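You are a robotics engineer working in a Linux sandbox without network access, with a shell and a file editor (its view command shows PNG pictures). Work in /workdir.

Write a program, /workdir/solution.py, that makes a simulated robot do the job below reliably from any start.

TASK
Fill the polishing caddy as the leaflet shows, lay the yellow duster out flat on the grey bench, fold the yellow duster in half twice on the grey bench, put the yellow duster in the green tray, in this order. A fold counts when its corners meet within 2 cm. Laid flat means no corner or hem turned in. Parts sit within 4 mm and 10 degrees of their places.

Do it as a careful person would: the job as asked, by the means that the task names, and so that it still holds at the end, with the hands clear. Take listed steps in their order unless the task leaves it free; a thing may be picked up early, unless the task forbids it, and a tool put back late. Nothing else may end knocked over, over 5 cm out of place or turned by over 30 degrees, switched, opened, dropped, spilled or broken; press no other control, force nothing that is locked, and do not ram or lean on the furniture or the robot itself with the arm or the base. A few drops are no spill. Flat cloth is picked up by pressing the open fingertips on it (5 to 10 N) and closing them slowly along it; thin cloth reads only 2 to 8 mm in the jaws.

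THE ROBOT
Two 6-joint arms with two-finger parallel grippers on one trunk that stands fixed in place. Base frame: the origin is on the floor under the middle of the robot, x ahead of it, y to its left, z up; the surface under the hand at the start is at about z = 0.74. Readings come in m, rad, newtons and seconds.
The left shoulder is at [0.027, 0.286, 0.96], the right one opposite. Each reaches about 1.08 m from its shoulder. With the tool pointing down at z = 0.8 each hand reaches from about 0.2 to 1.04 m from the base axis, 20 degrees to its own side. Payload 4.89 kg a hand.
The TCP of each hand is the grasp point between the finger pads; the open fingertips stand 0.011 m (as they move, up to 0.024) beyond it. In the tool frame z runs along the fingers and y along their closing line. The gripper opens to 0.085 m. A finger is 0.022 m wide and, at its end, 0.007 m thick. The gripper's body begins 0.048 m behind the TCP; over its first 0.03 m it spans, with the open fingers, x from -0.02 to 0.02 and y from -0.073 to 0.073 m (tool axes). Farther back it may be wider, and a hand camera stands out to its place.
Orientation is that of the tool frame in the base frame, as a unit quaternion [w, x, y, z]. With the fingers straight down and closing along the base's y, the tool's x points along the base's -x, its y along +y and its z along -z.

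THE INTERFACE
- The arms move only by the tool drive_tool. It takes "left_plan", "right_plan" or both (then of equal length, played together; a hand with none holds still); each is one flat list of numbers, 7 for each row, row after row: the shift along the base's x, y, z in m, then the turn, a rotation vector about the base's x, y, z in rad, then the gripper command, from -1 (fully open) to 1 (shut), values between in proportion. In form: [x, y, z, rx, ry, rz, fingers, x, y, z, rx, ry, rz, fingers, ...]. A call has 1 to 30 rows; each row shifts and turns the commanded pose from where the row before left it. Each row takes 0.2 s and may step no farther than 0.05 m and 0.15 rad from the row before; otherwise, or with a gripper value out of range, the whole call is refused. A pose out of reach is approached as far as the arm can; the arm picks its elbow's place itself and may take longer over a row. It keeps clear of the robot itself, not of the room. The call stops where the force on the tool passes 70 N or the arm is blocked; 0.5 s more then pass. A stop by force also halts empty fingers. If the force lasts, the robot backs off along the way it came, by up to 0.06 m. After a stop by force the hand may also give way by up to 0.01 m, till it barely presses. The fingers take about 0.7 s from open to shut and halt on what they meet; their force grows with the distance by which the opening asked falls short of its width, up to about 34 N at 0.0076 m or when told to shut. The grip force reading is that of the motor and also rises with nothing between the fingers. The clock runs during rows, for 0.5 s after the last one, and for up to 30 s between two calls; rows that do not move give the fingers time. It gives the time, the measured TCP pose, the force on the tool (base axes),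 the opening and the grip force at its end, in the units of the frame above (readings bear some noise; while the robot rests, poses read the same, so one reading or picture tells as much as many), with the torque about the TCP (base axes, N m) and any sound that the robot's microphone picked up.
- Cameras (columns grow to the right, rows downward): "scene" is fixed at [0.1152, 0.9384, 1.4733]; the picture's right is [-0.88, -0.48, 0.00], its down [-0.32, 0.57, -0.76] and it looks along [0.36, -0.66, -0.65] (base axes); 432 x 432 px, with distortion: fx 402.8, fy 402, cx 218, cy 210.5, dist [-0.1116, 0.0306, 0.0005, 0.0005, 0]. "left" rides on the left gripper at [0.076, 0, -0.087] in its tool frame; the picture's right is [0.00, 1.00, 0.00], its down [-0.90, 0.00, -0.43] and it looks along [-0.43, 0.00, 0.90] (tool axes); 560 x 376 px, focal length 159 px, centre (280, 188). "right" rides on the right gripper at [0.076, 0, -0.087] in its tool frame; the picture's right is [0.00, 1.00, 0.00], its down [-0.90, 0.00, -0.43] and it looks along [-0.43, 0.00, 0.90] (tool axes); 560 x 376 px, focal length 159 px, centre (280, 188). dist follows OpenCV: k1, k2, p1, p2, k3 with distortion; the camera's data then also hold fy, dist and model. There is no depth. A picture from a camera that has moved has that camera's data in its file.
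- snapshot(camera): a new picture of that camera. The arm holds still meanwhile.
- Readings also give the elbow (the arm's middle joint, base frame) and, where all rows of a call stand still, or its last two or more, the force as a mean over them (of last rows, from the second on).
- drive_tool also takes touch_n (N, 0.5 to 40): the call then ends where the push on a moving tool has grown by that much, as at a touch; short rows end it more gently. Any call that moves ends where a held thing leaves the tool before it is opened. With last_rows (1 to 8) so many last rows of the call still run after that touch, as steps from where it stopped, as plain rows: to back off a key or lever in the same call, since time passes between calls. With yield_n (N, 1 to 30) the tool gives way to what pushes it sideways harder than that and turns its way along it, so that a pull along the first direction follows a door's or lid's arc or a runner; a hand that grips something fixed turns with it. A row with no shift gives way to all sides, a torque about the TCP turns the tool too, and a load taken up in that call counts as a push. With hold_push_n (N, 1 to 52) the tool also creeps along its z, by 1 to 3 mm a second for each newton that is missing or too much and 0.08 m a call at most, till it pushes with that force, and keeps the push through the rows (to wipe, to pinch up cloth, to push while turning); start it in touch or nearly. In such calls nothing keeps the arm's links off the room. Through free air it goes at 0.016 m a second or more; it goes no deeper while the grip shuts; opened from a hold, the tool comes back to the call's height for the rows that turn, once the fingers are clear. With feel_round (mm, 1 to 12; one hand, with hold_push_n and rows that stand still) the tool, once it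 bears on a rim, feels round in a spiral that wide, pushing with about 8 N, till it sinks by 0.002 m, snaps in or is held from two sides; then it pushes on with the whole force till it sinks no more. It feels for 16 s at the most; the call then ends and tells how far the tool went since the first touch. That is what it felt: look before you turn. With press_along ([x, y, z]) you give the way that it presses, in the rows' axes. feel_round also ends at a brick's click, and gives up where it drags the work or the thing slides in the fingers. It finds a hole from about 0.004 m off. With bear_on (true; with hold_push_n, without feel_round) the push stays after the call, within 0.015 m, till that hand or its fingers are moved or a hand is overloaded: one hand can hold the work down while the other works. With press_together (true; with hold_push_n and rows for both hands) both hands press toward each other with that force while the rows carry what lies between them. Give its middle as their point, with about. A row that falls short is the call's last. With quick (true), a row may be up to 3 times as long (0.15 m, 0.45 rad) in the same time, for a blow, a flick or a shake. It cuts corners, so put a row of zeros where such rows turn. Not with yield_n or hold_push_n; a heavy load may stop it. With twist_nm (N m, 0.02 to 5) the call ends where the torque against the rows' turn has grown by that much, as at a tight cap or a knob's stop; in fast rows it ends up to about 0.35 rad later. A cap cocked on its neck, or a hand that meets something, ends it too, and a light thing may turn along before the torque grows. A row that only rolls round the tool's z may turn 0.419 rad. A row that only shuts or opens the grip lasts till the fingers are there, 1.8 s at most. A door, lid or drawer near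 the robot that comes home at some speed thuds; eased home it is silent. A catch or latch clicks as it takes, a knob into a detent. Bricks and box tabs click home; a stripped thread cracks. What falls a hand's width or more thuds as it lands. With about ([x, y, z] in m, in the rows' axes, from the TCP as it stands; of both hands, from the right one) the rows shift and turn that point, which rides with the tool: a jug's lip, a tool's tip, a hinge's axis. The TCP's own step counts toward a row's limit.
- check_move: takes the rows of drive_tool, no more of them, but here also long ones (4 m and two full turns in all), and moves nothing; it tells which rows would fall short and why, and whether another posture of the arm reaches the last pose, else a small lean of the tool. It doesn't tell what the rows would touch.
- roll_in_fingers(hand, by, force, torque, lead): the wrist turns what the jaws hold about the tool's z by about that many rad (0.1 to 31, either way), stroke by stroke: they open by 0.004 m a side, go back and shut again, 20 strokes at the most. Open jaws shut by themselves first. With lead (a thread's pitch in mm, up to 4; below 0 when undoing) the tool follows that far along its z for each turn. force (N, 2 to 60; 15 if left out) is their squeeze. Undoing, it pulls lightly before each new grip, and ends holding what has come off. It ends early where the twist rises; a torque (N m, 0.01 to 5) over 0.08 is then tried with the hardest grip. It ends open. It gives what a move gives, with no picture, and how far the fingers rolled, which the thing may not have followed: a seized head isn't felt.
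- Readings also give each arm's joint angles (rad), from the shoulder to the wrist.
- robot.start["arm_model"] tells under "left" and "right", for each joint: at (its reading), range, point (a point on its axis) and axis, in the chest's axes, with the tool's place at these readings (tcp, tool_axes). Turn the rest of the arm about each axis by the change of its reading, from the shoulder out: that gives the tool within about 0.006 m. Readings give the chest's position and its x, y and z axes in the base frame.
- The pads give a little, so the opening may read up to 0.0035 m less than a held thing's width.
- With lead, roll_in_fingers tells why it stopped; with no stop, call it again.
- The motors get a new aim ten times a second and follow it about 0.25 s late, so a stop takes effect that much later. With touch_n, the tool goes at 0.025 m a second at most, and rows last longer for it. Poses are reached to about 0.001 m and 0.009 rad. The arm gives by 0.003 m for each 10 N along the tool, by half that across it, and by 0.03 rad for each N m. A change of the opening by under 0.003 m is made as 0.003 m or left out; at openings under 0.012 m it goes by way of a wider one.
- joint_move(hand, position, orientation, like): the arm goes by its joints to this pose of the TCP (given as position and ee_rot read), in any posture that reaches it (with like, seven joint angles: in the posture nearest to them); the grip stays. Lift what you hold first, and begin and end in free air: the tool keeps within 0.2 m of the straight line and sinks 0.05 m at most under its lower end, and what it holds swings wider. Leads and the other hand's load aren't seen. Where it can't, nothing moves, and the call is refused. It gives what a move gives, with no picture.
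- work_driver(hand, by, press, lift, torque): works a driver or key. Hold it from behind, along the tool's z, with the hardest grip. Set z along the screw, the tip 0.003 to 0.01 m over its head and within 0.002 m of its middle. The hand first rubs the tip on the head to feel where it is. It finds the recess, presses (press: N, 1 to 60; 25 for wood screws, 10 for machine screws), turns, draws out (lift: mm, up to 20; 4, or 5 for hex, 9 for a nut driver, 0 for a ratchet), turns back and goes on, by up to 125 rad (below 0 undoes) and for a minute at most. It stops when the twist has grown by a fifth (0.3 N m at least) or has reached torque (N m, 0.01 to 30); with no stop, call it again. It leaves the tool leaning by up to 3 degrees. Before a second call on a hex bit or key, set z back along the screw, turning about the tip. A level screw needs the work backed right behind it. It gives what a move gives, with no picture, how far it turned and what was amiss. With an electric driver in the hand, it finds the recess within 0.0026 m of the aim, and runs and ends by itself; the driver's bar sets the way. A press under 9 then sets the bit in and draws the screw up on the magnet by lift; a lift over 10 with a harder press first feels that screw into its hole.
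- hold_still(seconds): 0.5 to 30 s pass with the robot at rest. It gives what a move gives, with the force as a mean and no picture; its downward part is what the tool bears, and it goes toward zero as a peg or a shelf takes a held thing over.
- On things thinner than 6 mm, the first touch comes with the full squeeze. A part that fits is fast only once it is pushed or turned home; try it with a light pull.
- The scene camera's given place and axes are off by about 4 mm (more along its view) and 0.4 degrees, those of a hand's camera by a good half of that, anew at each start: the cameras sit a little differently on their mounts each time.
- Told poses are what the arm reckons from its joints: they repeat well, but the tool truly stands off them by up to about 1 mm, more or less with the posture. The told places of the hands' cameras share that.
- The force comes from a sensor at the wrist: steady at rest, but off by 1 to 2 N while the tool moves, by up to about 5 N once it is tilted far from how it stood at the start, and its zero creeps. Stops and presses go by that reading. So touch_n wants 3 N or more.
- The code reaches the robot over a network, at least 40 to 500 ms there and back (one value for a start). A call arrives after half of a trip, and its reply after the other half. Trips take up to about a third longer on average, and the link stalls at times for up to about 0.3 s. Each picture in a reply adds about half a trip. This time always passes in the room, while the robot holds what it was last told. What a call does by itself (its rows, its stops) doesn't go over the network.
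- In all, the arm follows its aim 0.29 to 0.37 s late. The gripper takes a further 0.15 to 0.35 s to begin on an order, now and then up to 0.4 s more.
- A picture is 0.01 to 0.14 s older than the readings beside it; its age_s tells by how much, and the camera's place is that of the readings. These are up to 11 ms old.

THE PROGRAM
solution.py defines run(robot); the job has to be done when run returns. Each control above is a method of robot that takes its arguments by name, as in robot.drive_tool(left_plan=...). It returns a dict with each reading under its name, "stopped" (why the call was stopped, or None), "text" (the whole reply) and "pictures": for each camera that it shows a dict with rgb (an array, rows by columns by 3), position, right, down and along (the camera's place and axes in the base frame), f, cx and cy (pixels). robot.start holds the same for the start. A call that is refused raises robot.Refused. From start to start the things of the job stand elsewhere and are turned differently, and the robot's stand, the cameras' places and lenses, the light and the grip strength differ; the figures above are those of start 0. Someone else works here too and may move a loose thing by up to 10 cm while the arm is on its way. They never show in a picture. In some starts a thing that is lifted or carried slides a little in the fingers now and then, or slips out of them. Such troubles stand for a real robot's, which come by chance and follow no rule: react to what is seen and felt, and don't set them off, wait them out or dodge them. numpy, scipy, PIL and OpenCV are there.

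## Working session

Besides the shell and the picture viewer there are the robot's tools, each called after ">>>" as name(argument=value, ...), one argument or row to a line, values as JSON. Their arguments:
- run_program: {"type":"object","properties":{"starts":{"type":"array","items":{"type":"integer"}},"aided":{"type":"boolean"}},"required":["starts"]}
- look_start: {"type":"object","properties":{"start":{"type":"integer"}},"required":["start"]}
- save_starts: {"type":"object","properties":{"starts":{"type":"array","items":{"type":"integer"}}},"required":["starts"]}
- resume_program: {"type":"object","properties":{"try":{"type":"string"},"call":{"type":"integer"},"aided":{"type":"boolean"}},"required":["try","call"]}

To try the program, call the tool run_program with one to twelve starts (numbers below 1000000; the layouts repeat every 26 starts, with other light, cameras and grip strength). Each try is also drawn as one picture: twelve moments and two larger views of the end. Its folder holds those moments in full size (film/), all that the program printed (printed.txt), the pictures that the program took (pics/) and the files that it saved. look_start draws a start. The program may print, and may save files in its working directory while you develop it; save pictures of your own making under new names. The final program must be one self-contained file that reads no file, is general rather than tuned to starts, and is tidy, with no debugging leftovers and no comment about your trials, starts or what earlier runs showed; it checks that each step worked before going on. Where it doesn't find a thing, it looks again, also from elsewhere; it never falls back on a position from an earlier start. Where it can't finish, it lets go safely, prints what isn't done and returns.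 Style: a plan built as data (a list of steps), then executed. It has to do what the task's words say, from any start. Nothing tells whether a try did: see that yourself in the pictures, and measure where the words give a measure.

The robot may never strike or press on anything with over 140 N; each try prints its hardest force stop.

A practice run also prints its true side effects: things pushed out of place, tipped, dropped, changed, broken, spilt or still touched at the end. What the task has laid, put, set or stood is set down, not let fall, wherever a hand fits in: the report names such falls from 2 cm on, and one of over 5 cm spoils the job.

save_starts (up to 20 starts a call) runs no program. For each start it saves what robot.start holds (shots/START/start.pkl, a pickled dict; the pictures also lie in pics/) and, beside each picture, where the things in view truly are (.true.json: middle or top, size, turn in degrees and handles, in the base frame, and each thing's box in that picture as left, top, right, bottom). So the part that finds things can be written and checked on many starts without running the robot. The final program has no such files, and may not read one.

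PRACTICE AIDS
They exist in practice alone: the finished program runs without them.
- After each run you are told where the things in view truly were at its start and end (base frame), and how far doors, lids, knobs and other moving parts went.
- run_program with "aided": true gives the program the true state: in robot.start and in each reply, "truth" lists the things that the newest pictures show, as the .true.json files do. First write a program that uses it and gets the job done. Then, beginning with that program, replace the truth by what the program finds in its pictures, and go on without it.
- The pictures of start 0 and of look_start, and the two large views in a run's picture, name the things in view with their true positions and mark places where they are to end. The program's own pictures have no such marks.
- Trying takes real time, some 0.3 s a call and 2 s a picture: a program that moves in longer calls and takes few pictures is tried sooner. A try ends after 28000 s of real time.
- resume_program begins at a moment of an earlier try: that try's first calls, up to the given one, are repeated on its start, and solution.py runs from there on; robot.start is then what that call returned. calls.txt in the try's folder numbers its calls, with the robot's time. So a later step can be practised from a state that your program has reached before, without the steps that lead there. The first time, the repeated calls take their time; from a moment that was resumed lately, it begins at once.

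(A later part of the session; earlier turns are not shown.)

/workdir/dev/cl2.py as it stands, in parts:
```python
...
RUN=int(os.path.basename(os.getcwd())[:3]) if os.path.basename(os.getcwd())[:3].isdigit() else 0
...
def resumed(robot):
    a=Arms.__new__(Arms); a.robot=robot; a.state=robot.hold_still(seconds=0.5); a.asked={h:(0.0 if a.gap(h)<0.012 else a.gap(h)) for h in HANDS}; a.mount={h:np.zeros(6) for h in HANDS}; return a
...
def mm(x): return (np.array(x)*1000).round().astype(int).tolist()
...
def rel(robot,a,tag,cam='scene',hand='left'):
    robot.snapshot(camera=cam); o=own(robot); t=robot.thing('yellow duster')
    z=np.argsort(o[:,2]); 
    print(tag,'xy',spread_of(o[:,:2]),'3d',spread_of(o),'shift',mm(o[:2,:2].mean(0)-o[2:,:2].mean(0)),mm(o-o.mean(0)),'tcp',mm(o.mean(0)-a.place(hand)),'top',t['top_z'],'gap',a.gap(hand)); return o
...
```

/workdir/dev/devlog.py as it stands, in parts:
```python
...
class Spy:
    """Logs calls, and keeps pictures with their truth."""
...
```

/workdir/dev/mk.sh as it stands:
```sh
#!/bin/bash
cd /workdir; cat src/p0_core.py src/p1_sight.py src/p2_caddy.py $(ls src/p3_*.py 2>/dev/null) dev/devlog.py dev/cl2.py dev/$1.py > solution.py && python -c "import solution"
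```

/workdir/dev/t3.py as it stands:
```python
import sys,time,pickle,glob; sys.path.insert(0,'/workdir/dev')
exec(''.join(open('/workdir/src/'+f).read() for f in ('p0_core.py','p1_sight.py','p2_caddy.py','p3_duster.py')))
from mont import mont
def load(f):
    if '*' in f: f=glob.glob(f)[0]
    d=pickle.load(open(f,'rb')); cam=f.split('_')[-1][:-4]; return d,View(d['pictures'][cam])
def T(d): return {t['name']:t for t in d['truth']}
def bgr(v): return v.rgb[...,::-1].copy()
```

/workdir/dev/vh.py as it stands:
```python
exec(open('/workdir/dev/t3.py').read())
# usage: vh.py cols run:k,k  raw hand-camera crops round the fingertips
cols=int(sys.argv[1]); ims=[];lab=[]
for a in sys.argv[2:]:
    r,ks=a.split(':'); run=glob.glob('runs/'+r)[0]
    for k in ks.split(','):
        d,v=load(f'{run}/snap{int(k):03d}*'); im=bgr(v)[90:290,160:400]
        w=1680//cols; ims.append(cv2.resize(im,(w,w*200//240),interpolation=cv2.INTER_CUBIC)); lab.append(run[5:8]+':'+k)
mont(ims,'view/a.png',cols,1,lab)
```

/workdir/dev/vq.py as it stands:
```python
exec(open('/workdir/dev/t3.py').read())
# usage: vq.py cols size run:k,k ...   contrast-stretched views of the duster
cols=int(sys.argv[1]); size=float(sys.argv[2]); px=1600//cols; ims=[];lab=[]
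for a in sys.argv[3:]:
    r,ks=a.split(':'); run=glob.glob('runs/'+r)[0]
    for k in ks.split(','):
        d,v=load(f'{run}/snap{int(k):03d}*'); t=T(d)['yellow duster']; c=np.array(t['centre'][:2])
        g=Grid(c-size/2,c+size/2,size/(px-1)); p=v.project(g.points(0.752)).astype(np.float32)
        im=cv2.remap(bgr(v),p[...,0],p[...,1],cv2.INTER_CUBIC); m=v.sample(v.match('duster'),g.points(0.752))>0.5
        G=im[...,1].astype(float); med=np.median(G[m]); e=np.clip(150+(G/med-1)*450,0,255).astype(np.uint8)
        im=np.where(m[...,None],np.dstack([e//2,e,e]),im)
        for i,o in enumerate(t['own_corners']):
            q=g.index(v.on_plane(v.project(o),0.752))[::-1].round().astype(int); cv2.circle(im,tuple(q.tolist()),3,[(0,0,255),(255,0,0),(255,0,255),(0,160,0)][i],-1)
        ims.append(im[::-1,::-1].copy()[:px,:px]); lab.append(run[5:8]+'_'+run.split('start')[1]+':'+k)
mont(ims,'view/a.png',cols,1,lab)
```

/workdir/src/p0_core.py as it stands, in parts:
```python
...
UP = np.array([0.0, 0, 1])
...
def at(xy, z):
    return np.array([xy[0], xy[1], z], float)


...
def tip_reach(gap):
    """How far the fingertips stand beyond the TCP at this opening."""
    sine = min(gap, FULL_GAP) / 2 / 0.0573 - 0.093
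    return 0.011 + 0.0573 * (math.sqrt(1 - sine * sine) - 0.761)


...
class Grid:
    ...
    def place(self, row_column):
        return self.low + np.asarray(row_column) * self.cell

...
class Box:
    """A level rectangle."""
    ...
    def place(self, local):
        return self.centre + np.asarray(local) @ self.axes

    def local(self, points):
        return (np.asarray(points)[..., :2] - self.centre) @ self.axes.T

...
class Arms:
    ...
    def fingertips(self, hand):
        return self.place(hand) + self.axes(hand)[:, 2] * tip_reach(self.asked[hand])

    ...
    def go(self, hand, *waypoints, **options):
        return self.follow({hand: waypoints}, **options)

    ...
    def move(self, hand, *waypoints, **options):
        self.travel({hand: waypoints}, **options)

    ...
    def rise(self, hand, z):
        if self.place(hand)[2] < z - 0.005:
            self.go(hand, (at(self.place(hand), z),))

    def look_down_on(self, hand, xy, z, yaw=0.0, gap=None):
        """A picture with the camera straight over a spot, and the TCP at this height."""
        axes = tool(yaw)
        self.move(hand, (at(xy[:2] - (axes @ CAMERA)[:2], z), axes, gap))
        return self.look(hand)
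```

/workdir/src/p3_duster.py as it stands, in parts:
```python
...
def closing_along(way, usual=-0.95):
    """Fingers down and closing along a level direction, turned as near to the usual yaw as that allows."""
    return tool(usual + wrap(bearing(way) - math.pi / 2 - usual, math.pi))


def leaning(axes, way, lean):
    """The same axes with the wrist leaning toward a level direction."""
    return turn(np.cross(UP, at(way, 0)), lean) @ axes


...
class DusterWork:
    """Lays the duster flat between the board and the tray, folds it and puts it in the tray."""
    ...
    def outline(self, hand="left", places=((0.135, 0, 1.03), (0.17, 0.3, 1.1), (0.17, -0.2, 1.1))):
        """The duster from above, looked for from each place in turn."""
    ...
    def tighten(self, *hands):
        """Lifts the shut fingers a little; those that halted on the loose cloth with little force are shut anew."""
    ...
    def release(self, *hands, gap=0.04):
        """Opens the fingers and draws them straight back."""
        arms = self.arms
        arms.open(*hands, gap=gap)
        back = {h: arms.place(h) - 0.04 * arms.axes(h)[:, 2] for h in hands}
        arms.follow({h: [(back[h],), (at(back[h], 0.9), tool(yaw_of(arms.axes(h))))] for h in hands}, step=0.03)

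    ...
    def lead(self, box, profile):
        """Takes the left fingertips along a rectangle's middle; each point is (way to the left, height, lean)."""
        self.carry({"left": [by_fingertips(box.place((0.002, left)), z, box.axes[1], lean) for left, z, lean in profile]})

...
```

```bash
cd /workdir; cat src/p2_caddy.py
```

```text
HOVER_Z = 0.9
PARKED = {"left": (0.5, 0.5, 1.05), "right": (0.45, -0.42, 1.05)}


class CaddyWork:
    """Finds the parts, stands up those that have toppled, and puts each into its pocket."""

    def __init__(self, arms):
        self.arms, self.layout = arms, Layout()
        self.seated, self.doubted = set(), set()
        self.overview = None

    def find_caddy(self):
        """Finds the board and the caddy, and learns from the empty pockets how the hands' cameras sit."""
        arms, layout = self.arms, self.layout
        for spot in ((0.58, -0.13), (0.58, 0.1), (0.58, -0.35), (0.68, -0.13)):
            arms.move("left", (PARKED["left"], DOWN, FULL_GAP))
            view = arms.look_down_on("right", np.array(spot), 1.1, gap=FULL_GAP)
            if layout.find_board(view) and layout.find_caddy(view) and self.calibrate("right") and self.calibrate("left"):
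                return
        raise Trouble("the caddy was not found")

    def calibrate(self, hand):
        arms, layout = self.arms, self.layout
        reach = layout.caddy.centre - SHOULDERS[hand]
        spot = SHOULDERS[hand] + unit(reach) * min(np.linalg.norm(reach), 0.81)
        arms.mount[hand] = np.zeros(6)
        views = [arms.look_down_on(hand, spot, z, yaw)
                 for yaw, z in ((-1.57, 0.98), (-1.57, HOVER_Z), (0, HOVER_Z), (1.57, HOVER_Z), (1.57, 0.98))]
        arms.move(hand, (PARKED[hand] if hand == "left" else at(spot - (0.2, 0.3), 1.05), DOWN))
        mount, caddy, sights = find_mount(views, layout.caddy)
        if sights >= 12:
            arms.mount[hand] = mount
            layout.caddy = caddy if hand == "right" else layout.caddy
        return sights >= 12

    def survey(self, wide=False):
        """Looks over the board from three sides and finds every part."""
        layout = self.layout
        self.arms.rise("right", HOVER_Z)
        side, back, far = (0.22, -0.06, 0.3) if wide else (0.13, -0.12, 0.2)
        views = [self.arms.look_down_on("right", layout.board.centre + offset, z, gap=FULL_GAP)
                 for offset, z in (((-0.04, 0), 1.07), ((back, side), 1.0), ((back, -side), 1.0))]
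        self.overview = views[0]
        layout.find_board(views[0])
        layout.find_caddy(views[0])
        layout.poses = {part: self.home(part) for part in self.seated}
        for part in PLAINEST_FIRST:
            if part not in self.seated:
                pose = layout.search(part, views, layout.board.centre + [(-0.23, -0.4), (far, 0.36)])
                if pose.fit > 0.1:
                    layout.poses[part] = pose

    def examine(self, pose):
        """The pose of a part from close by: from above, and from both ends if it lies."""
        way = 0.5 * math.pi if pose.standing() else bearing(pose.axis)
        spots = [pose.centre[:2] + heading(way) * step for step in (-0.14, 0, 0.14)]
        views = [self.arms.look_down_on("right", spot, HOVER_Z, wrap(way + math.pi / 2, math.pi), FULL_GAP)
                 for spot in spots if np.linalg.norm(spot - SHOULDERS["right"]) < 0.83]
        seen = self.layout.search(pose.part, views, pose.centre[:2] + [(-0.03,), (0.03,)], 1.0) if views else pose
        if seen.fit < 0.05:
            raise Trouble("it is no longer where it was seen")
        return seen

    def home(self, part):
        return Pose(part, at(self.layout.caddy.place(part.pocket), POCKET_Z + part.height / 2))

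    def obstacles(self, part):
        caddy = self.layout.caddy
        top = caddy.place(Grid(-caddy.size / 2, caddy.size / 2, 0.008).xy.reshape(-1, 2))
        others = [pose.points() for other, pose in self.layout.poses.items() if other is not part]
        return np.vstack([np.c_[top, np.full(len(top), CADDY_Z)], *others])

    def fill(self, part):
        """Works on a part until it is seen in its pocket."""
        wide = False
        for _ in range(12):
            self.survey(wide)
            wide = part not in self.layout.poses and not wide
            if part not in self.layout.poses:
                continue
            try:
                if self.advance(self.layout.poses[part]):
                    self.seated.add(part)
                    return
            except Trouble as trouble:
                print(f"{part.name}: {trouble}; trying again")
                self.doubted.add(part)
                self.let_go(part)
        raise Trouble(f"the {part.name} is not in its pocket")

    def check(self):
        """Looks at every pocket once more, and fills again those whose part is no longer seated."""
        self.survey()
        for part in [part for part in PLAINEST_FIRST if not self.is_seated(part)]:
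            self.seated.discard(part)
            self.fill(part)

    def advance(self, pose):
        """Takes the next step that a part needs; True once it is seated."""
        part, layout = pose.part, self.layout
        if np.linalg.norm(pose.centre[:2] - self.home(part).centre[:2]) < 0.012 and self.is_seated(part):
            return True
        if part in self.doubted or pose.axis[2] < 0.96:
            pose = self.examine(pose)
        astride = 0.004 < layout.board.outside(pose.along(part.height)) < part.radius + 0.008
        if astride or pose.axis[2] < 0.96:
            self.shift(pose)
            return False
        gap = 2 * part.radius + 0.016
        yaw, room = self.roomiest_yaw(pose, gap)
        near = [p for other, p in layout.poses.items() if other not in (part, BRUSH, *self.seated)]
        if room < 0.002 and near:
            self.shift(min(near, key=lambda p: np.linalg.norm(p.along(p.part.height) - pose.centre - 0.06 * UP)))
            return False
        pocket = self.sight_pocket(part, HOVER_Z)
        self.insert(self.take(pose, yaw, gap), pocket)
        return self.is_seated(part)

    def roomiest_yaw(self, pose, gap):
        """The turn of the hand that leaves most room round a standing part, and that room."""
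        place = pose.centre + UP * (pose.part.grip - pose.part.height / 2 + tip_reach(2 * pose.part.radius))
        points = self.obstacles(pose.part)
        points = np.vstack([points[points[:, 2] > place[2] - 0.02], UP * 9])
        yaws = np.arange(-1.8, 2.4, 0.13)
        room = np.array([clearance(place, tool(yaw), hand_boxes(gap), points) for yaw in yaws])
        best = np.argmax(room.clip(None, 0.016) - 0.001 * np.abs(yaws - 1.57))
        return yaws[best], room[best]

    def carrying_height(self, pose, place, axes, goal, turned):
        """The lowest height of the TCP at which the hand can carry a part straight across."""
        load = (pose.points() - place) @ axes
        boxes = np.concatenate([hand_boxes(2 * pose.part.radius), [[load.min(0), load.max(0)]]])
        points = self.obstacles(pose.part)
        shares = np.linspace(0, 1, 25)
        steps = list(zip(place + np.outer(shares, goal - place), between(axes, turned, shares).as_matrix() @ axes))
        for z in np.arange(max(place[2], goal[2]) + 0.025, 0.96, 0.012):
            if all(clearance(at(p, z), a, boxes, points) > 0.012 and lowest(at(p, z), a, boxes) > BOARD_Z + 0.018
                   for p, a in steps):
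                return z
        return 0.96

    def grip(self, hand, part, place, gap):
        """Lowers the open hand round a part and shuts it."""
        arms = self.arms
        arms.move(hand, (at(place, arms.place(hand)[2]), None, gap), (place + 0.035 * UP,))
        if not arms.go(hand, (place,), touch_n=5):
            raise Trouble("the fingers met something")
        arms.go(hand, (None, None, 0.0), (None,))
        if abs(arms.gap(hand) - 2 * part.radius) > 0.005:
            arms.go(hand, (None, None, gap), (None,))
            raise Trouble("the fingers did not close on it")

    def take(self, pose, yaw, gap):
        """Grips a standing part by its top; gives its exact pose."""
        part = pose.part
        view = self.arms.look_down_on("right", pose.centre, HOVER_Z, yaw, gap)
        ground = float(self.layout.ground(pose.centre))
        if ground == CADDY_Z and pose.along(0)[2] < (CADDY_Z + POCKET_Z) / 2:
            ground = POCKET_Z
        centre, share = find_circle(view, pose.centre, part.rims + (0, ground), 0.007)
        if share < 0.45:
            raise Trouble("its outline is not clear")
        self.grip("right", part, at(centre, ground + part.grip + tip_reach(2 * part.radius)), gap)
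        return Pose(part, at(centre, ground + part.height / 2))

    def sight_pocket(self, part, z):
        for reach in (0.006, 0.012, 0.012):
            view = self.arms.look_down_on("right", self.layout.caddy.place(part.pocket), z, math.pi / 2)
            centre, share = find_pocket(view, self.layout.caddy, part, reach)
            if share > 0.7:
                return centre
            self.layout.find_caddy(self.arms.look_down_on("right", self.layout.board.centre, 1.07))
        raise Trouble("its pocket is not to be seen")

    def insert(self, pose, pocket):
        """Carries the part just gripped to its pocket and sets it in; where it stays on the rim, aims once more."""
        arms, part = self.arms, pose.part
        place, axes = arms.place("right"), arms.axes("right")
        foot = (pose.along(0) - place) @ axes * (1, 0, 1)
        gap = 2 * part.radius + 0.01
        turned = tool(self.roomiest_yaw(self.home(part), gap)[0])
        z = self.carrying_height(pose, place, axes, at(pocket, POCKET_Z + foot[2]), turned)

        def over(height):
            return (at(pocket, height) - arms.axes("right") @ foot,)

        def depth():
            return CADDY_Z - (arms.place("right") + arms.axes("right") @ foot)[2]

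        arms.move("right", (at(place, z),))
        for _ in range(2):
            arms.move("right", (at(pocket, z), turned), (at(pocket, min(z, CADDY_Z + 0.018 + foot[2])),))
            for height in (CADDY_Z + 0.005, POCKET_Z - 0.006):
                arms.go("right", over(height), touch_n=4)
            if depth() < 0.01 and arms.gap("right") > 0.01:
                arms.go("right", (None,), (None,), (None,), hold_push_n=8, feel_round=4)
            if abs(depth()) > 0.003 or arms.gap("right") < 0.01:
                arms.go("right", (None, None, gap), (None,))
                arms.rise("right", HOVER_Z)
                return
            z = 0.875 + foot[2]
            arms.rise("right", z)
            pocket = self.sight_pocket(part, z)
        raise Trouble("it did not sink into its pocket")

    def is_seated(self, part):
        home = self.home(part)
        view = self.arms.look_down_on("right", home.centre, HOVER_Z, yaw_of(self.arms.axes("right")))
        centre, share = find_circle(view, home.centre, part.rims + (0, POCKET_Z), 0.008)
        signs = np.vstack([view.match(paint) for paint in part.paints])
        shown, area = part.support(view, signs, at(centre, home.centre[2])[None], UP, part.fine)
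        return share > 0.45 and shown[0] > 0.4 * area[0] and np.linalg.norm(centre - home.centre[:2]) < 0.006

    def free_spots(self, part, near, radius):
        """Level, empty spots on the board and beside it, the nearest first."""
        layout, view = self.layout, self.overview
        grid = Grid(layout.board.centre - (0.2, 0.36), layout.board.centre + (0.14, 0.28), 0.005)
        plain = view.sample(np.maximum(view.match("bench"), view.match("board")), grid.points(BOARD_Z))
        room = ndimage.distance_transform_edt(np.pad(cv2.blur(plain, (3, 3)) > 0.3, 1))[1:-1, 1:-1] * grid.cell
        spots = grid.xy[::4, ::4][room[::4, ::4] > radius + 0.018]
        apart = np.linalg.norm(spots[:, None] - self.obstacles(part)[::3, :2], axis=-1).min(1) > radius + 0.035
        edge = layout.board.outside(spots)
        spots = spots[apart & ((edge < -radius - 0.005) | (edge > radius + 0.025))]
        cost = (np.linalg.norm(spots - near[:2], axis=1) + 0.1 * (layout.board.outside(spots) > 0)
                + 2 * (layout.board.centre[0] - 0.1 - spots[:, 0]).clip(0))
        return spots[np.argsort(cost)]

    def holds(self, pose):
        """Ways to hold a part for moving it: (hand, its axes, the turns it may then make), the best first."""
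        if pose.standing():
            yield "right", tool(self.roomiest_yaw(pose, 2 * pose.part.radius + 0.026)[0]), [np.eye(3)]
            return
        way = bearing(pose.axis)
        hands = HANDS if pose.axis[1] > 0.3 and pose.centre[1] > -0.05 else ("right",)
        for hand, (yaw, pitch) in itertools.product(hands, ((way, -0.85), (way, -0.65), (wrap(way + math.pi), 0.65))):
            if abs(yaw) < 2.6:
                aims = sorted((0, 0.8, -0.8, 1.57, -1.57, 2.4, -2.4), key=lambda aim: abs(aim - yaw))
                yield hand, tool(yaw, pitch), [turn(UP, aim - yaw) @ upright_to(pose.axis).T for aim in aims]
        yield "right", tool(wrap(way, math.pi)), [turn(UP, wrap(-math.pi / 2 - way))]

    def shift(self, pose):
        """Sets a part down on a free spot: upright if the hand has room for that, else better placed for it."""
        part, arms, ground = pose.part, self.arms, self.layout.ground
        gap = min(2 * part.radius + 0.026, FULL_GAP)
        shut, opened = hand_boxes(2 * part.radius), hand_boxes(gap)
        points = self.obstacles(part)
        held = pose.along(part.height * 0.55)
        for hand, axes, turns in self.holds(pose):
            place = held - axes[:, 2] * (tip_reach(2 * part.radius) - 0.008)
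            raised = max(0, ground(held) + 0.002 - lowest(place, axes, shut))
            place = place + raised * UP
            approach = [(at(place, 0.95), axes), (place,)]
            if raised > 0.008 or clearance(place, axes, opened, points) < 0.002 or not arms.reaches({hand: approach}):
                continue
            radius = part.radius if (turns[0] @ pose.axis)[2] > 0.8 else max(part.radius, part.height / 2)
            for spot, spin in itertools.product(self.free_spots(part, held, radius)[:30], turns):
                turned, below = spin @ axes, ((pose.points() - pose.centre) @ spin[2]).min()
                goal = at(spot, ground(spot) - below) + spin @ (place - pose.centre)
                if (abs(yaw_of(turned)) < 2.6 and clearance(goal, turned, opened, points) > 0.012
                        and lowest(goal, turned, opened) > ground(spot) + 0.002):
                    z = self.carrying_height(pose, place, axes, goal, turned)
                    across = [(at(place, z),), (at(goal, z), turned), (goal + 0.02 * UP,)]
                    if arms.reaches({hand: approach + across + [(goal,)]}):
                        if hand == "left":
                            arms.move("right", (PARKED["right"], DOWN))
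                        arms.move(hand, (*approach[0], gap))
                        self.grip(hand, part, place, gap)
                        arms.move(hand, *across)
                        self.set_down(hand, goal[2], gap)
                        return
        raise Trouble("there is no room to move it")

    def set_down(self, hand, z, gap):
        arms = self.arms
        arms.go(hand, (at(arms.place(hand), z - 0.015),), touch_n=3)
        arms.go(hand, (None, None, gap), (None,))
        self.withdraw(hand)

    def withdraw(self, hand):
        self.arms.rise(hand, 0.95)
        self.arms.go(hand, (PARKED[hand] if hand == "left" else None, tool(yaw_of(self.arms.axes(hand))), FULL_GAP))

    def raise_hands(self):
        for hand in HANDS:
            self.withdraw(hand)

    def let_go(self, part):
        """Puts down whatever a hand still holds, and raises both hands."""
        arms = self.arms
        for hand in HANDS:
            if arms.asked[hand] == 0 and arms.gap(hand) > 0.01:
                arms.rise(hand, 0.95)
                spots = self.free_spots(part, arms.place(hand), 0.03)
                spot = spots[0] if len(spots) else self.layout.board.centre - (0, 0.22)
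                arms.go(hand, (at(spot, 0.95),), (at(spot, 0.86),))
                self.set_down(hand, 0.77, min(2 * part.radius + 0.02, FULL_GAP))
            self.withdraw(hand)
```

```bash
cd /workdir; ls runs | grep -E '^03[0-3]' ; for r in runs/031_*; do echo $r; cat $r/printed.txt | cut -c1-260 | tail -8; done; grep -l "hold_push_n=5" dev/*.py
```

```text
030_start0
030_start10
030_start11
030_start17
030_start18
030_start25
031_start0
031_start10
031_start11
031_start17
031_start18
031_start24
032_start1
033_start1
runs/031_start0
make_room t 45.2 open 0.26 top 0.806 [39, 91, 138, 153, 177, 207]
duster: the corner lies too near the other hand; trying again
TROUBLE the duster was not found
runs/031_start10
make_room t 80.6 open 0.2 top 0.796 [53, 88, 89, 111, 125, 194]
duster: the left hand fell short of its aim; trying again
duster: the left hand fell short of its aim; trying again
duster: the left hand fell short of its aim; trying again
duster: the left hand fell short of its aim; trying again
duster: the left hand fell short of its aim; trying again
duster: the right hand fell short of its aim; trying again
TROUBLE the duster does not lie flat
runs/031_start11
make_room t 48.6 open 0.2 top 0.799 [72, 87, 102, 124, 143, 205]
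lay_flat t 250.8 open 1.0 top 0.746 [313, 316, 316, 316, 444, 448]
fold_once t 279.5 open 0.42 top 0.759 [5, 17, 310, 312, 316, 319]
fold_again t 301.0 open 0.23 top 0.777 [25, 26, 31, 35, 38, 53]
return_tray t 301.0 open 0.23 top 0.777 [25, 26, 31, 35, 38, 53]
put_in_tray t 337.2 open 0.2 top 0.787 [6, 20, 28, 30, 47, 49]
runs/031_start17
make_room t 83.8 open 0.23 top 0.799 [46, 74, 153, 155, 206, 216]
lay_flat t 273.3 open 1.0 top 0.762 [305, 307, 313, 316, 430, 447]
fold_once t 312.6 open 0.42 top 0.757 [36, 49, 287, 287, 313, 318]
fold_again t 345.3 open 0.22 top 0.788 [11, 32, 38, 59, 63, 66]
return_tray t 372.3 open 0.22 top 0.788 [11, 32, 38, 59, 63, 66]
put_in_tray t 408.0 open 0.21 top 0.787 [33, 39, 59, 68, 76, 80]
runs/031_start18
duster: the duster slipped out of the fingers; trying again
duster: the duster slipped out of the fingers; trying again
duster: the duster slipped out of the fingers; trying again
lay_flat t 623.5 open 0.98 top 0.749 [313, 313, 314, 316, 442, 446]
fold_once t 655.4 open 0.5 top 0.756 [8, 10, 310, 314, 314, 318]
fold_again t 679.3 open 0.26 top 0.766 [4, 10, 11, 13, 14, 20]
return_tray t 700.6 open 0.26 top 0.766 [4, 10, 11, 13, 14, 20]
put_in_tray t 728.4 open 0.24 top 0.781 [5, 10, 15, 23, 27, 36]
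runs/031_start24
make_room t 48.8 open 0.22 top 0.804 [62, 80, 96, 100, 158, 168]
duster: the corner lies too near the other hand; trying again
duster: the duster slipped out of the fingers; trying again
duster: the duster was not found; trying again
TROUBLE the duster was not found
dev/cl1.py
dev/exp12.py
dev/exp15.py
dev/exp19.py
dev/p3_old.py
```

```bash
cd /workdir; cat > dev/exp34.py <<'EOF'
def run(robot):
    robot=Spy(robot); a=resumed(robot); d=DusterWork(a,None); h='left'
    d.origin=np.array([0.445,0.097])
    V=(RUN-73)%4
    gap,outer,anchor,lean=((0.06,-0.008,True,0.0),(0.045,0.008,True,0.1),(0.05,-0.010,False,0.0),(0.03,-0.006,True,0.0))[V]
    box=d.outline().box; w=box.axes[1]; rel(robot,a,'begin','left'); print('V',V,gap,outer,anchor,lean,mm(box.centre),mm(box.size))
    axes=leaning(closing_along(w),w,lean)
    mid=box.place((0.002,box.size[1]/2+outer-gap/2))
    off=axes[:,2]*tip_reach(gap)
    a.move(h,(at(mid,0.86)-off,axes,gap),(at(mid,0.765)-off,))
    a.go(h,(at(mid,0.735)-off,),touch_n=4); print('touch',mm(a.fingertips(h)),a.state['left_wrist_force'],a.state['left_torque'])
    robot.snapshot(camera='left')
    p=a.place(h); n=math.ceil(gap/0.012)
    rows=[(p-at(w,0)*anchor*(gap-g)/2,None,g) for g in np.linspace(gap,0,n+1)]
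    a.go(h,(None,),(None,),*rows,(None,),hold_push_n=7); rel(robot,a,'shut','left')
    d.tighten(h); rel(robot,a,'tight','left')
    held=box.local(a.fingertips(h))[1]; print('held',held)
    tray=Box((0.655,0.464),math.radians(-2),(0.23,0.23))
    for part in ([(-0.19, 0.79, 0.3)],[(-0.11, 0.84, 0.2), (-0.03, 0.84, 0.2)],[(held-0.05, 0.815, 0.1),(held-0.022, 0.785, 0.0), (held, 0.765, 0.0)]):
        d.lead(tray,part); rel(robot,a,'led','left')
    a.go(h,(a.place(h)-0.03*UP,),touch_n=4); rel(robot,a,'down','left')
    p=a.place(h); w=tray.axes[1]; g1=gap+min(0,-outer)
    rows=[(p+at(w,0)*anchor*g/2,None,g) for g in np.linspace(0,g1,n+1)[1:]]
    a.go(h,(None,),*rows,(None,),(None,),hold_push_n=4); rel(robot,a,'opened','left')
    a.rise(h,0.9); a.look_down_on(h,tray.centre,1.0); rel(robot,a,'end','left')
EOF
bash dev/mk.sh exp34
```

```text
(no output)
```

>>> resume_program(
  try="071_start11",
  call=229,
  aided=true,
)

```text
start 11: the program ran to its end; ended at 510 s after 25 calls; force stops 0; side effects: caddy wax is still touched; picture: runs/073_start11/film.png
truly, at the start (base frame, m): green wax tin middle [0.564, -0.113, 0.767], turned 115.0 degrees; steel wool roll middle [0.527, -0.213, 0.773], turned -90.0 degrees; red touch-up pot middle [0.505, -0.281, 0.769], turned 140.0 degrees; cream touch-up pot middle [0.5, -0.404, 0.756], turned -1.0 degrees; blue polish bottle middle [0.635, -0.171, 0.797], turned -71.0 degrees; orange oil bottle middle [0.572, -0.361, 0.795], turned 58.0 degrees; round dusting brush middle [0.61, -0.31, 0.801], turned -90.0 degrees; yellow duster middle [0.645, 0.101, 0.762], its own corners [[0.706, 0.128, 0.744], [0.728, 0.044, 0.742], [0.65, 0.128, 0.789], [0.571, 0.176, 0.746]], 20% lying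 open; grey bench top [0.845, 0.1, 0.74], turned -90.0 degrees; duster tray top [0.655, 0.464, 0.744], turned -92.0 degrees; caddy board middle [0.655, -0.23, 0.751], turned -90.0 degrees; polishing caddy middle [0.74, -0.23, 0.761], turned -90.0 degrees
truly, at the end (base frame, m): green wax tin middle [0.5, -0.351, 1.026], turned 115.0 degrees; steel wool roll middle [0.527, -0.213, 0.773], turned -90.0 degrees; red touch-up pot middle [0.505, -0.281, 0.769], turned 140.0 degrees; cream touch-up pot middle [0.5, -0.404, 0.756], turned -1.0 degrees; blue polish bottle middle [0.635, -0.171, 0.797], turned -71.0 degrees; orange oil bottle middle [0.572, -0.361, 0.795], turned 58.0 degrees; round dusting brush middle [0.61, -0.31, 0.801], turned -90.0 degrees; yellow duster middle [0.658, 0.462, 0.754], its own corners [[0.734, 0.403, 0.752], [0.736, 0.415, 0.757], [0.732, 0.407, 0.745], [0.731, 0.408, 0.75]], 20% lying open; grey bench top [0.845, 0.1, 0.74], turned -90.0 degrees; duster tray top [0.655, 0.464, 0.744], turned -92.0 degrees; green tray middle [0.655, 0.464, 0.751], turned -92.0 degrees; teal painting t-shirt middle [0.851, 0.687, 0.771], its own corners (two of the hem, then the upper outer ends) [[0.817, 0.674, 0.747], [0.844, 0.671, 0.741], [0.908, 0.602, 0.741], [0.823, 0.789, 0.741]], the middle of its top edge [0.894, 0.705, 0.742], 21% lying open; caddy board middle [0.655, -0.23, 0.751], turned -90.0 degrees; polishing caddy middle [0.74, -0.23, 0.761], turned -90.0 degrees
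begin xy 9 3d 18 shift [2, -2] [[1, -6, -1], [1, 4, 10], [-2, 1, -8], [-1, 2, -3]] tcp [5, -159, -282] top 0.761 gap 0.0847
V 0 0.06 -0.008 True 0.0 [582, 13] [161, 166]
touch [584, 58, 743] [0.0, 0.2, 3.1] [-0.03, 0.02, -0.02]
shut xy 13 3d 19 shift [4, 1] [[2, -6, 0], [1, 7, 9], [-2, -1, -8], [-2, 0, -3]] tcp [80, -97, -18] top 0.77 gap 0.0055
tight xy 13 3d 17 shift [3, 1] [[2, -6, 1], [1, 7, 8], [-1, -1, -7], [-1, 0, -2]] tcp [81, -98, -26] top 0.778 gap 0.0053
held 0.015252554142080854
led xy 12 3d 15 shift [3, 3] [[1, -5, 1], [2, 7, 5], [-1, -2, -6], [-1, -1, -1]] tcp [72, -97, -67] top 0.816 gap 0.0053
led xy 6 3d 11 shift [3, -4] [[1, -3, -2], [1, 0, 7], [-2, 2, -3], [-2, 2, -1]] tcp [74, -37, -116] top 0.866 gap 0.0053
led xy 13 3d 16 shift [3, 3] [[0, -5, 1], [3, 8, 6], [-1, -2, -6], [-2, -1, -1]] tcp [74, -74, -39] top 0.792 gap 0.0053
down xy 13 3d 16 shift [3, 2] [[0, -5, 1], [3, 8, 6], [-1, -1, -6], [-2, 0, -1]] tcp [74, -75, -22] top 0.778 gap 0.0053
opened xy 13 3d 15 shift [3, 2] [[0, -6, 1], [3, 7, 6], [-2, -1, -6], [-2, -1, -1]] tcp [74, -100, -20] top 0.776 gap 0.0607
end xy 12 3d 15 shift [3, 2] [[1, -5, 1], [3, 7, 6], [-1, -1, -6], [-2, 0, -1]] tcp [2, -56, -250] top 0.777 gap 0.0607
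```

```bash
cd /workdir; ls runs/073_start11/*.pkl | tr '\n' ' '; python dev/vh.py 4 '073*:3,4,5,6,7,8,9,10'; cp view/a.png view/b.png; python dev/vq.py 2 0.26 '073*:2,12'
```

```text
runs/073_start11/snap001_left.pkl runs/073_start11/snap002_left.pkl runs/073_start11/snap003_left.pkl runs/073_start11/snap004_left.pkl runs/073_start11/snap005_left.pkl runs/073_start11/snap006_left.pkl runs/073_start11/snap007_left.pkl runs/073_start11/snap008_left.pkl runs/073_start11/snap009_left.pkl runs/073_start11/snap010_left.pkl runs/073_start11/snap011_left.pkl runs/073_start11/snap012_left.pkl 
```

View /workdir/view/b.png

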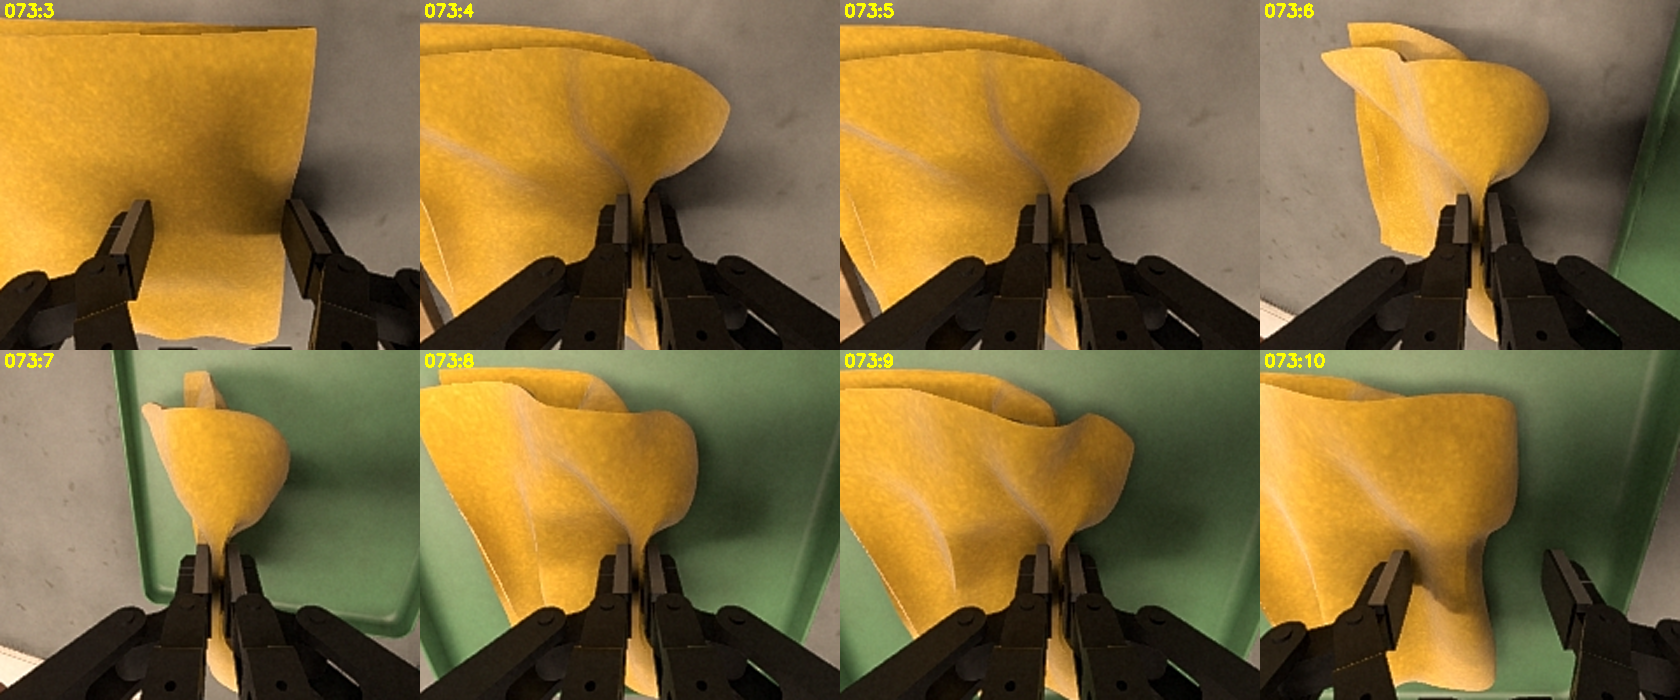

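View /workdir/view/a.png

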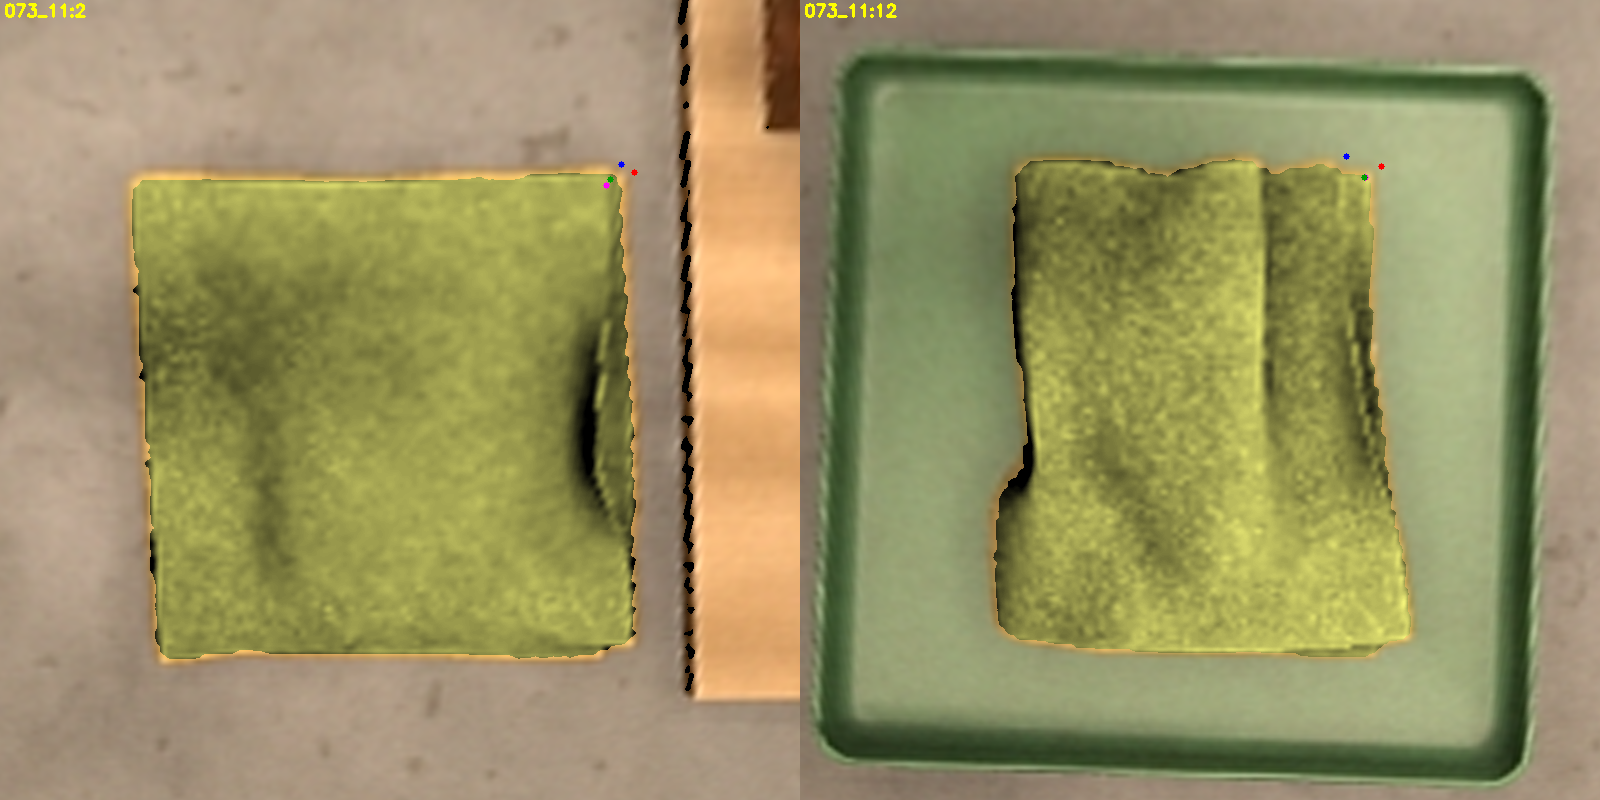

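```bash
cd /workdir; cat > dev/exp35.py <<'EOF'
def run(robot):
    robot=Spy(robot); a=resumed(robot); d=DusterWork(a,None); h='left'
    d.origin=np.array([0.445,0.097])
    V=(RUN-74)%4
    gap,outer,lean=((0.045,0.006,0.1),(0.034,0.006,0.15),(0.05,0.002,0.0),(0.03,-0.006,0.0))[V]
    box=d.outline().box; w=box.axes[1]; rel(robot,a,'begin','left'); print('V',V,gap,outer,lean,mm(box.centre),mm(box.size))
    axes=leaning(closing_along(w),w,lean)
    mid=box.place((0.002,box.size[1]/2+outer-gap/2))
    off=axes[:,2]*tip_reach(gap)
    a.move(h,(at(mid,0.86)-off,axes,gap),(at(mid,0.765)-off,))
    a.go(h,(at(mid,0.735)-off,),touch_n=4); print('touch',mm(a.fingertips(h)),a.state['left_wrist_force'],a.state['left_torque'])
    robot.snapshot(camera='left')
    p=a.place(h); n=math.ceil(gap/0.012)
    rows=[(p-at(w,0)*(gap-g)/2,None,g) for g in np.linspace(gap,0,n+1)]
    a.go(h,(None,),(None,),*rows,(None,),hold_push_n=7); rel(robot,a,'shut','left')
    d.tighten(h); rel(robot,a,'tight','left')
    held=box.local(a.fingertips(h))[1]; L=held+0.08; print('held',held)
    tray=Box((0.655,0.464),math.radians(-2),(0.23,0.23)); z=0.744+0.68*L
    for part in ([(-0.19, 0.79, 0.5)],[(-0.13, z, 0.4), (-0.115+0.8*L, z, 0.4)],[(held-0.015, 0.744+0.3*L, 0.5),(held, 0.756, 0.6)]):
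        d.lead(tray,part); rel(robot,a,'led','left')
    d.release(h,gap=0.022)
    a.look_down_on(h,tray.centre,1.0); rel(robot,a,'end','left')
EOF
bash dev/mk.sh exp35
```

```text
(no output)
```

>>> resume_program(
  try="071_start11",
  call=229,
  aided=true,
)

```text
start 11: the program ran to its end; ended at 508 s after 22 calls; force stops 0; side effects: caddy wax is still touched; picture: runs/074_start11/film.png
truly, at the start (base frame, m): green wax tin middle [0.564, -0.113, 0.767], turned 115.0 degrees; steel wool roll middle [0.527, -0.213, 0.773], turned -90.0 degrees; red touch-up pot middle [0.505, -0.281, 0.769], turned 140.0 degrees; cream touch-up pot middle [0.5, -0.404, 0.756], turned -1.0 degrees; blue polish bottle middle [0.635, -0.171, 0.797], turned -71.0 degrees; orange oil bottle middle [0.572, -0.361, 0.795], turned 58.0 degrees; round dusting brush middle [0.61, -0.31, 0.801], turned -90.0 degrees; yellow duster middle [0.645, 0.101, 0.762], its own corners [[0.706, 0.128, 0.744], [0.728, 0.044, 0.742], [0.65, 0.128, 0.789], [0.571, 0.176, 0.746]], 20% lying open; grey bench top [0.845, 0.1, 0.74], turned -90.0 degrees; duster tray top [0.655, 0.464, 0.744], turned -92.0 degrees; caddy board middle [0.655, -0.23, 0.751], turned -90.0 degrees; polishing caddy middle [0.74, -0.23, 0.761], turned -90.0 degrees
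truly, at the end (base frame, m): green wax tin middle [0.5, -0.351, 1.026], turned 115.0 degrees; steel wool roll middle [0.527, -0.213, 0.773], turned -90.0 degrees; red touch-up pot middle [0.505, -0.281, 0.769], turned 140.0 degrees; cream touch-up pot middle [0.5, -0.404, 0.756], turned -1.0 degrees; blue polish bottle middle [0.635, -0.171, 0.797], turned -71.0 degrees; orange oil bottle middle [0.572, -0.361, 0.795], turned 58.0 degrees; round dusting brush middle [0.61, -0.31, 0.801], turned -90.0 degrees; yellow duster middle [0.652, 0.453, 0.748], its own corners [[0.71, 0.361, 0.755], [0.71, 0.377, 0.76], [0.714, 0.366, 0.745], [0.714, 0.366, 0.751]], 26% lying open; grey bench top [0.845, 0.1, 0.74], turned -90.0 degrees; duster tray top [0.655, 0.464, 0.744], turned -92.0 degrees; green tray middle [0.655, 0.464, 0.751], turned -92.0 degrees; teal painting t-shirt middle [0.851, 0.687, 0.771], its own corners (two of the hem, then the upper outer ends) [[0.817, 0.674, 0.747], [0.844, 0.671, 0.741], [0.908, 0.602, 0.741], [0.823, 0.789, 0.741]], the middle of its top edge [0.894, 0.705, 0.742], 21% lying open; caddy board middle [0.655, -0.23, 0.751], turned -90.0 degrees; polishing caddy middle [0.74, -0.23, 0.761], turned -90.0 degrees
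begin xy 9 3d 18 shift [2, -2] [[1, -6, -1], [1, 4, 10], [-2, 1, -8], [-1, 2, -3]] tcp [5, -159, -282] top 0.761 gap 0.0847
V 0 0.045 0.006 0.1 [582, 13] [161, 166]
touch [583, 79, 742] [0.7, -0.1, 2.1] [0.01, 0.08, -0.02]
shut xy 9 3d 17 shift [2, -1] [[2, -5, 0], [0, 4, 10], [-1, 0, -7], [-1, 1, -3]] tcp [82, -117, -20] top 0.776 gap 0.004
tight xy 14 3d 20 shift [-3, -1] [[2, -6, -1], [-5, 6, 10], [2, 0, -8], [2, 1, -3]] tcp [76, -120, -30] top 0.785 gap 0.0029
held 0.0437151648863866
led xy 14 3d 19 shift [-3, 1] [[0, -7, 0], [-3, 7, 10], [1, -1, -7], [2, 0, -2]] tcp [51, -134, -63] top 0.813 gap 0.0029
led xy 12 3d 16 shift [-5, 1] [[-2, -5, 5], [-4, 7, 4], [3, 0, -8], [2, 0, -1]] tcp [59, -101, -97] top 0.85 gap 0.0029
led xy 15 3d 20 shift [-4, 3] [[-2, -6, 2], [-2, 9, 7], [2, -2, -9], [2, -1, -2]] tcp [52, -153, -23] top 0.78 gap 0.0029
end xy 16 3d 19 shift [-4, 3] [[-2, -7, 2], [-2, 9, 7], [2, -2, -8], [2, -2, -2]] tcp [-18, -96, -247] top 0.766 gap 0.022
```

>>> resume_program(
  try="071_start11",
  call=229,
  aided=true,
)

```text
start 11: the program ran to its end; ended at 508 s after 22 calls; force stops 0; side effects: caddy wax is still touched; picture: runs/075_start11/film.png
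truly, at the start (base frame, m): green wax tin middle [0.564, -0.113, 0.767], turned 115.0 degrees; steel wool roll middle [0.527, -0.213, 0.773], turned -90.0 degrees; red touch-up pot middle [0.505, -0.281, 0.769], turned 140.0 degrees; cream touch-up pot middle [0.5, -0.404, 0.756], turned -1.0 degrees; blue polish bottle middle [0.635, -0.171, 0.797], turned -71.0 degrees; orange oil bottle middle [0.572, -0.361, 0.795], turned 58.0 degrees; round dusting brush middle [0.61, -0.31, 0.801], turned -90.0 degrees; yellow duster middle [0.645, 0.101, 0.762], its own corners [[0.706, 0.128, 0.744], [0.728, 0.044, 0.742], [0.65, 0.128, 0.789], [0.571, 0.176, 0.746]], 20% lying open; grey bench top [0.845, 0.1, 0.74], turned -90.0 degrees; duster tray top [0.655, 0.464, 0.744], turned -92.0 degrees; caddy board middle [0.655, -0.23, 0.751], turned -90.0 degrees; polishing caddy middle [0.74, -0.23, 0.761], turned -90.0 degrees
truly, at the end (base frame, m): green wax tin middle [0.5, -0.351, 1.026], turned 115.0 degrees; steel wool roll middle [0.527, -0.213, 0.773], turned -90.0 degrees; red touch-up pot middle [0.505, -0.281, 0.769], turned 140.0 degrees; cream touch-up pot middle [0.5, -0.404, 0.756], turned -1.0 degrees; blue polish bottle middle [0.635, -0.171, 0.797], turned -71.0 degrees; orange oil bottle middle [0.572, -0.361, 0.795], turned 58.0 degrees; yellow duster middle [0.657, 0.459, 0.748], its own corners [[0.724, 0.373, 0.754], [0.72, 0.387, 0.759], [0.727, 0.379, 0.745], [0.726, 0.378, 0.75]], 26% lying open; grey bench top [0.845, 0.1, 0.74], turned -90.0 degrees; duster tray top [0.655, 0.464, 0.744], turned -92.0 degrees; green tray middle [0.655, 0.464, 0.751], turned -92.0 degrees; teal painting t-shirt middle [0.851, 0.687, 0.771], its own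 corners (two of the hem, then the upper outer ends) [[0.817, 0.674, 0.747], [0.844, 0.671, 0.741], [0.908, 0.602, 0.741], [0.823, 0.789, 0.741]], the middle of its top edge [0.894, 0.705, 0.742], 21% lying open; caddy board middle [0.655, -0.23, 0.751], turned -90.0 degrees; polishing caddy middle [0.74, -0.23, 0.761], turned -90.0 degrees
begin xy 9 3d 18 shift [2, -2] [[1, -6, -1], [1, 4, 10], [-2, 1, -8], [-1, 2, -3]] tcp [5, -159, -282] top 0.761 gap 0.0847
V 1 0.034 0.006 0.15 [582, 13] [161, 166]
touch [583, 84, 743] [0.2, 0.2, 2.3] [0.02, 0.03, -0.02]
shut xy 12 3d 19 shift [0, 0] [[2, -6, -1], [-1, 6, 10], [0, 0, -8], [0, 0, -3]] tcp [73, -130, -18] top 0.768 gap 0.0035
tight xy 12 3d 19 shift [0, 1] [[1, -6, -1], [-1, 6, 10], [0, -1, -8], [0, 0, -3]] tcp [74, -131, -30] top 0.776 gap 0.0035
held 0.05440154402994739
led xy 12 3d 18 shift [0, 0] [[0, -6, 0], [-1, 6, 10], [0, 0, -7], [0, 0, -2]] tcp [57, -135, -64] top 0.805 gap 0.0035
led xy 14 3d 14 shift [-5, 0] [[0, -6, 2], [-5, 7, 4], [3, 1, -6], [2, 0, -1]] tcp [70, -90, -107] top 0.849 gap 0.0035
led xy 16 3d 19 shift [-4, 2] [[0, -7, 2], [-4, 8, 8], [3, -1, -7], [2, -2, -1]] tcp [64, -153, -24] top 0.771 gap 0.0033
end xy 15 3d 18 shift [-4, 2] [[0, -6, 2], [-4, 8, 7], [3, 0, -7], [2, -1, -2]] tcp [-7, -83, -248] top 0.763 gap 0.0224
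```

```bash
cd /workdir; python dev/vh.py 6 '074*:3,4,5,6,7,8' '075*:3,4,5,6,7,8'; cp view/a.png view/b.png; python dev/vq.py 2 0.26 '074*:10' '075*:10'; grep -n "gf=" runs/074_start11/log.txt | cut -c1-220 | sed -n 3,8p
```

```text
6:#6 t=491.5 real=27 drive_tool {'left_plan': 1, 'touch_n': 4} left:p=[0.5832, 0.0812, 0.7643] F=[0.7, -0.1, 2.1] gap=0.0449 gf=0.1 STOP stopped in row 1 (left hand): the force on the tool changed by as much as was asked
8:#8 t=493.8 real=49 drive_tool {'left_plan': 8, 'hold_push_n': 7} left:p=[0.5847, 0.0583, 0.7676] F=[1.7, 1.6, 9.5] gap=0.004 gf=36.2
10:#10 t=496.0 real=66 drive_tool {'left_plan': 7} left:p=[0.5839, 0.0586, 0.7783] F=[0.1, -0.4, 0.4] gap=0.0029 gf=35.7
12:#12 t=498.3 real=93 drive_tool {'left_plan': 8} left:p=[0.6511, 0.2863, 0.8116] F=[0.2, 0.1, 0.1] gap=0.0029 gf=35.9
14:#14 t=500.5 real=122 drive_tool {'left_plan': 7} left:p=[0.6565, 0.4576, 0.8501] F=[0.3, 0.1, 0.6] gap=0.0029 gf=35.6
16:#16 t=502.2 real=145 drive_tool {'left_plan': 5} left:p=[0.6595, 0.5207, 0.777] F=[0.8, 0.3, 0.8] gap=0.0029 gf=35.6
```

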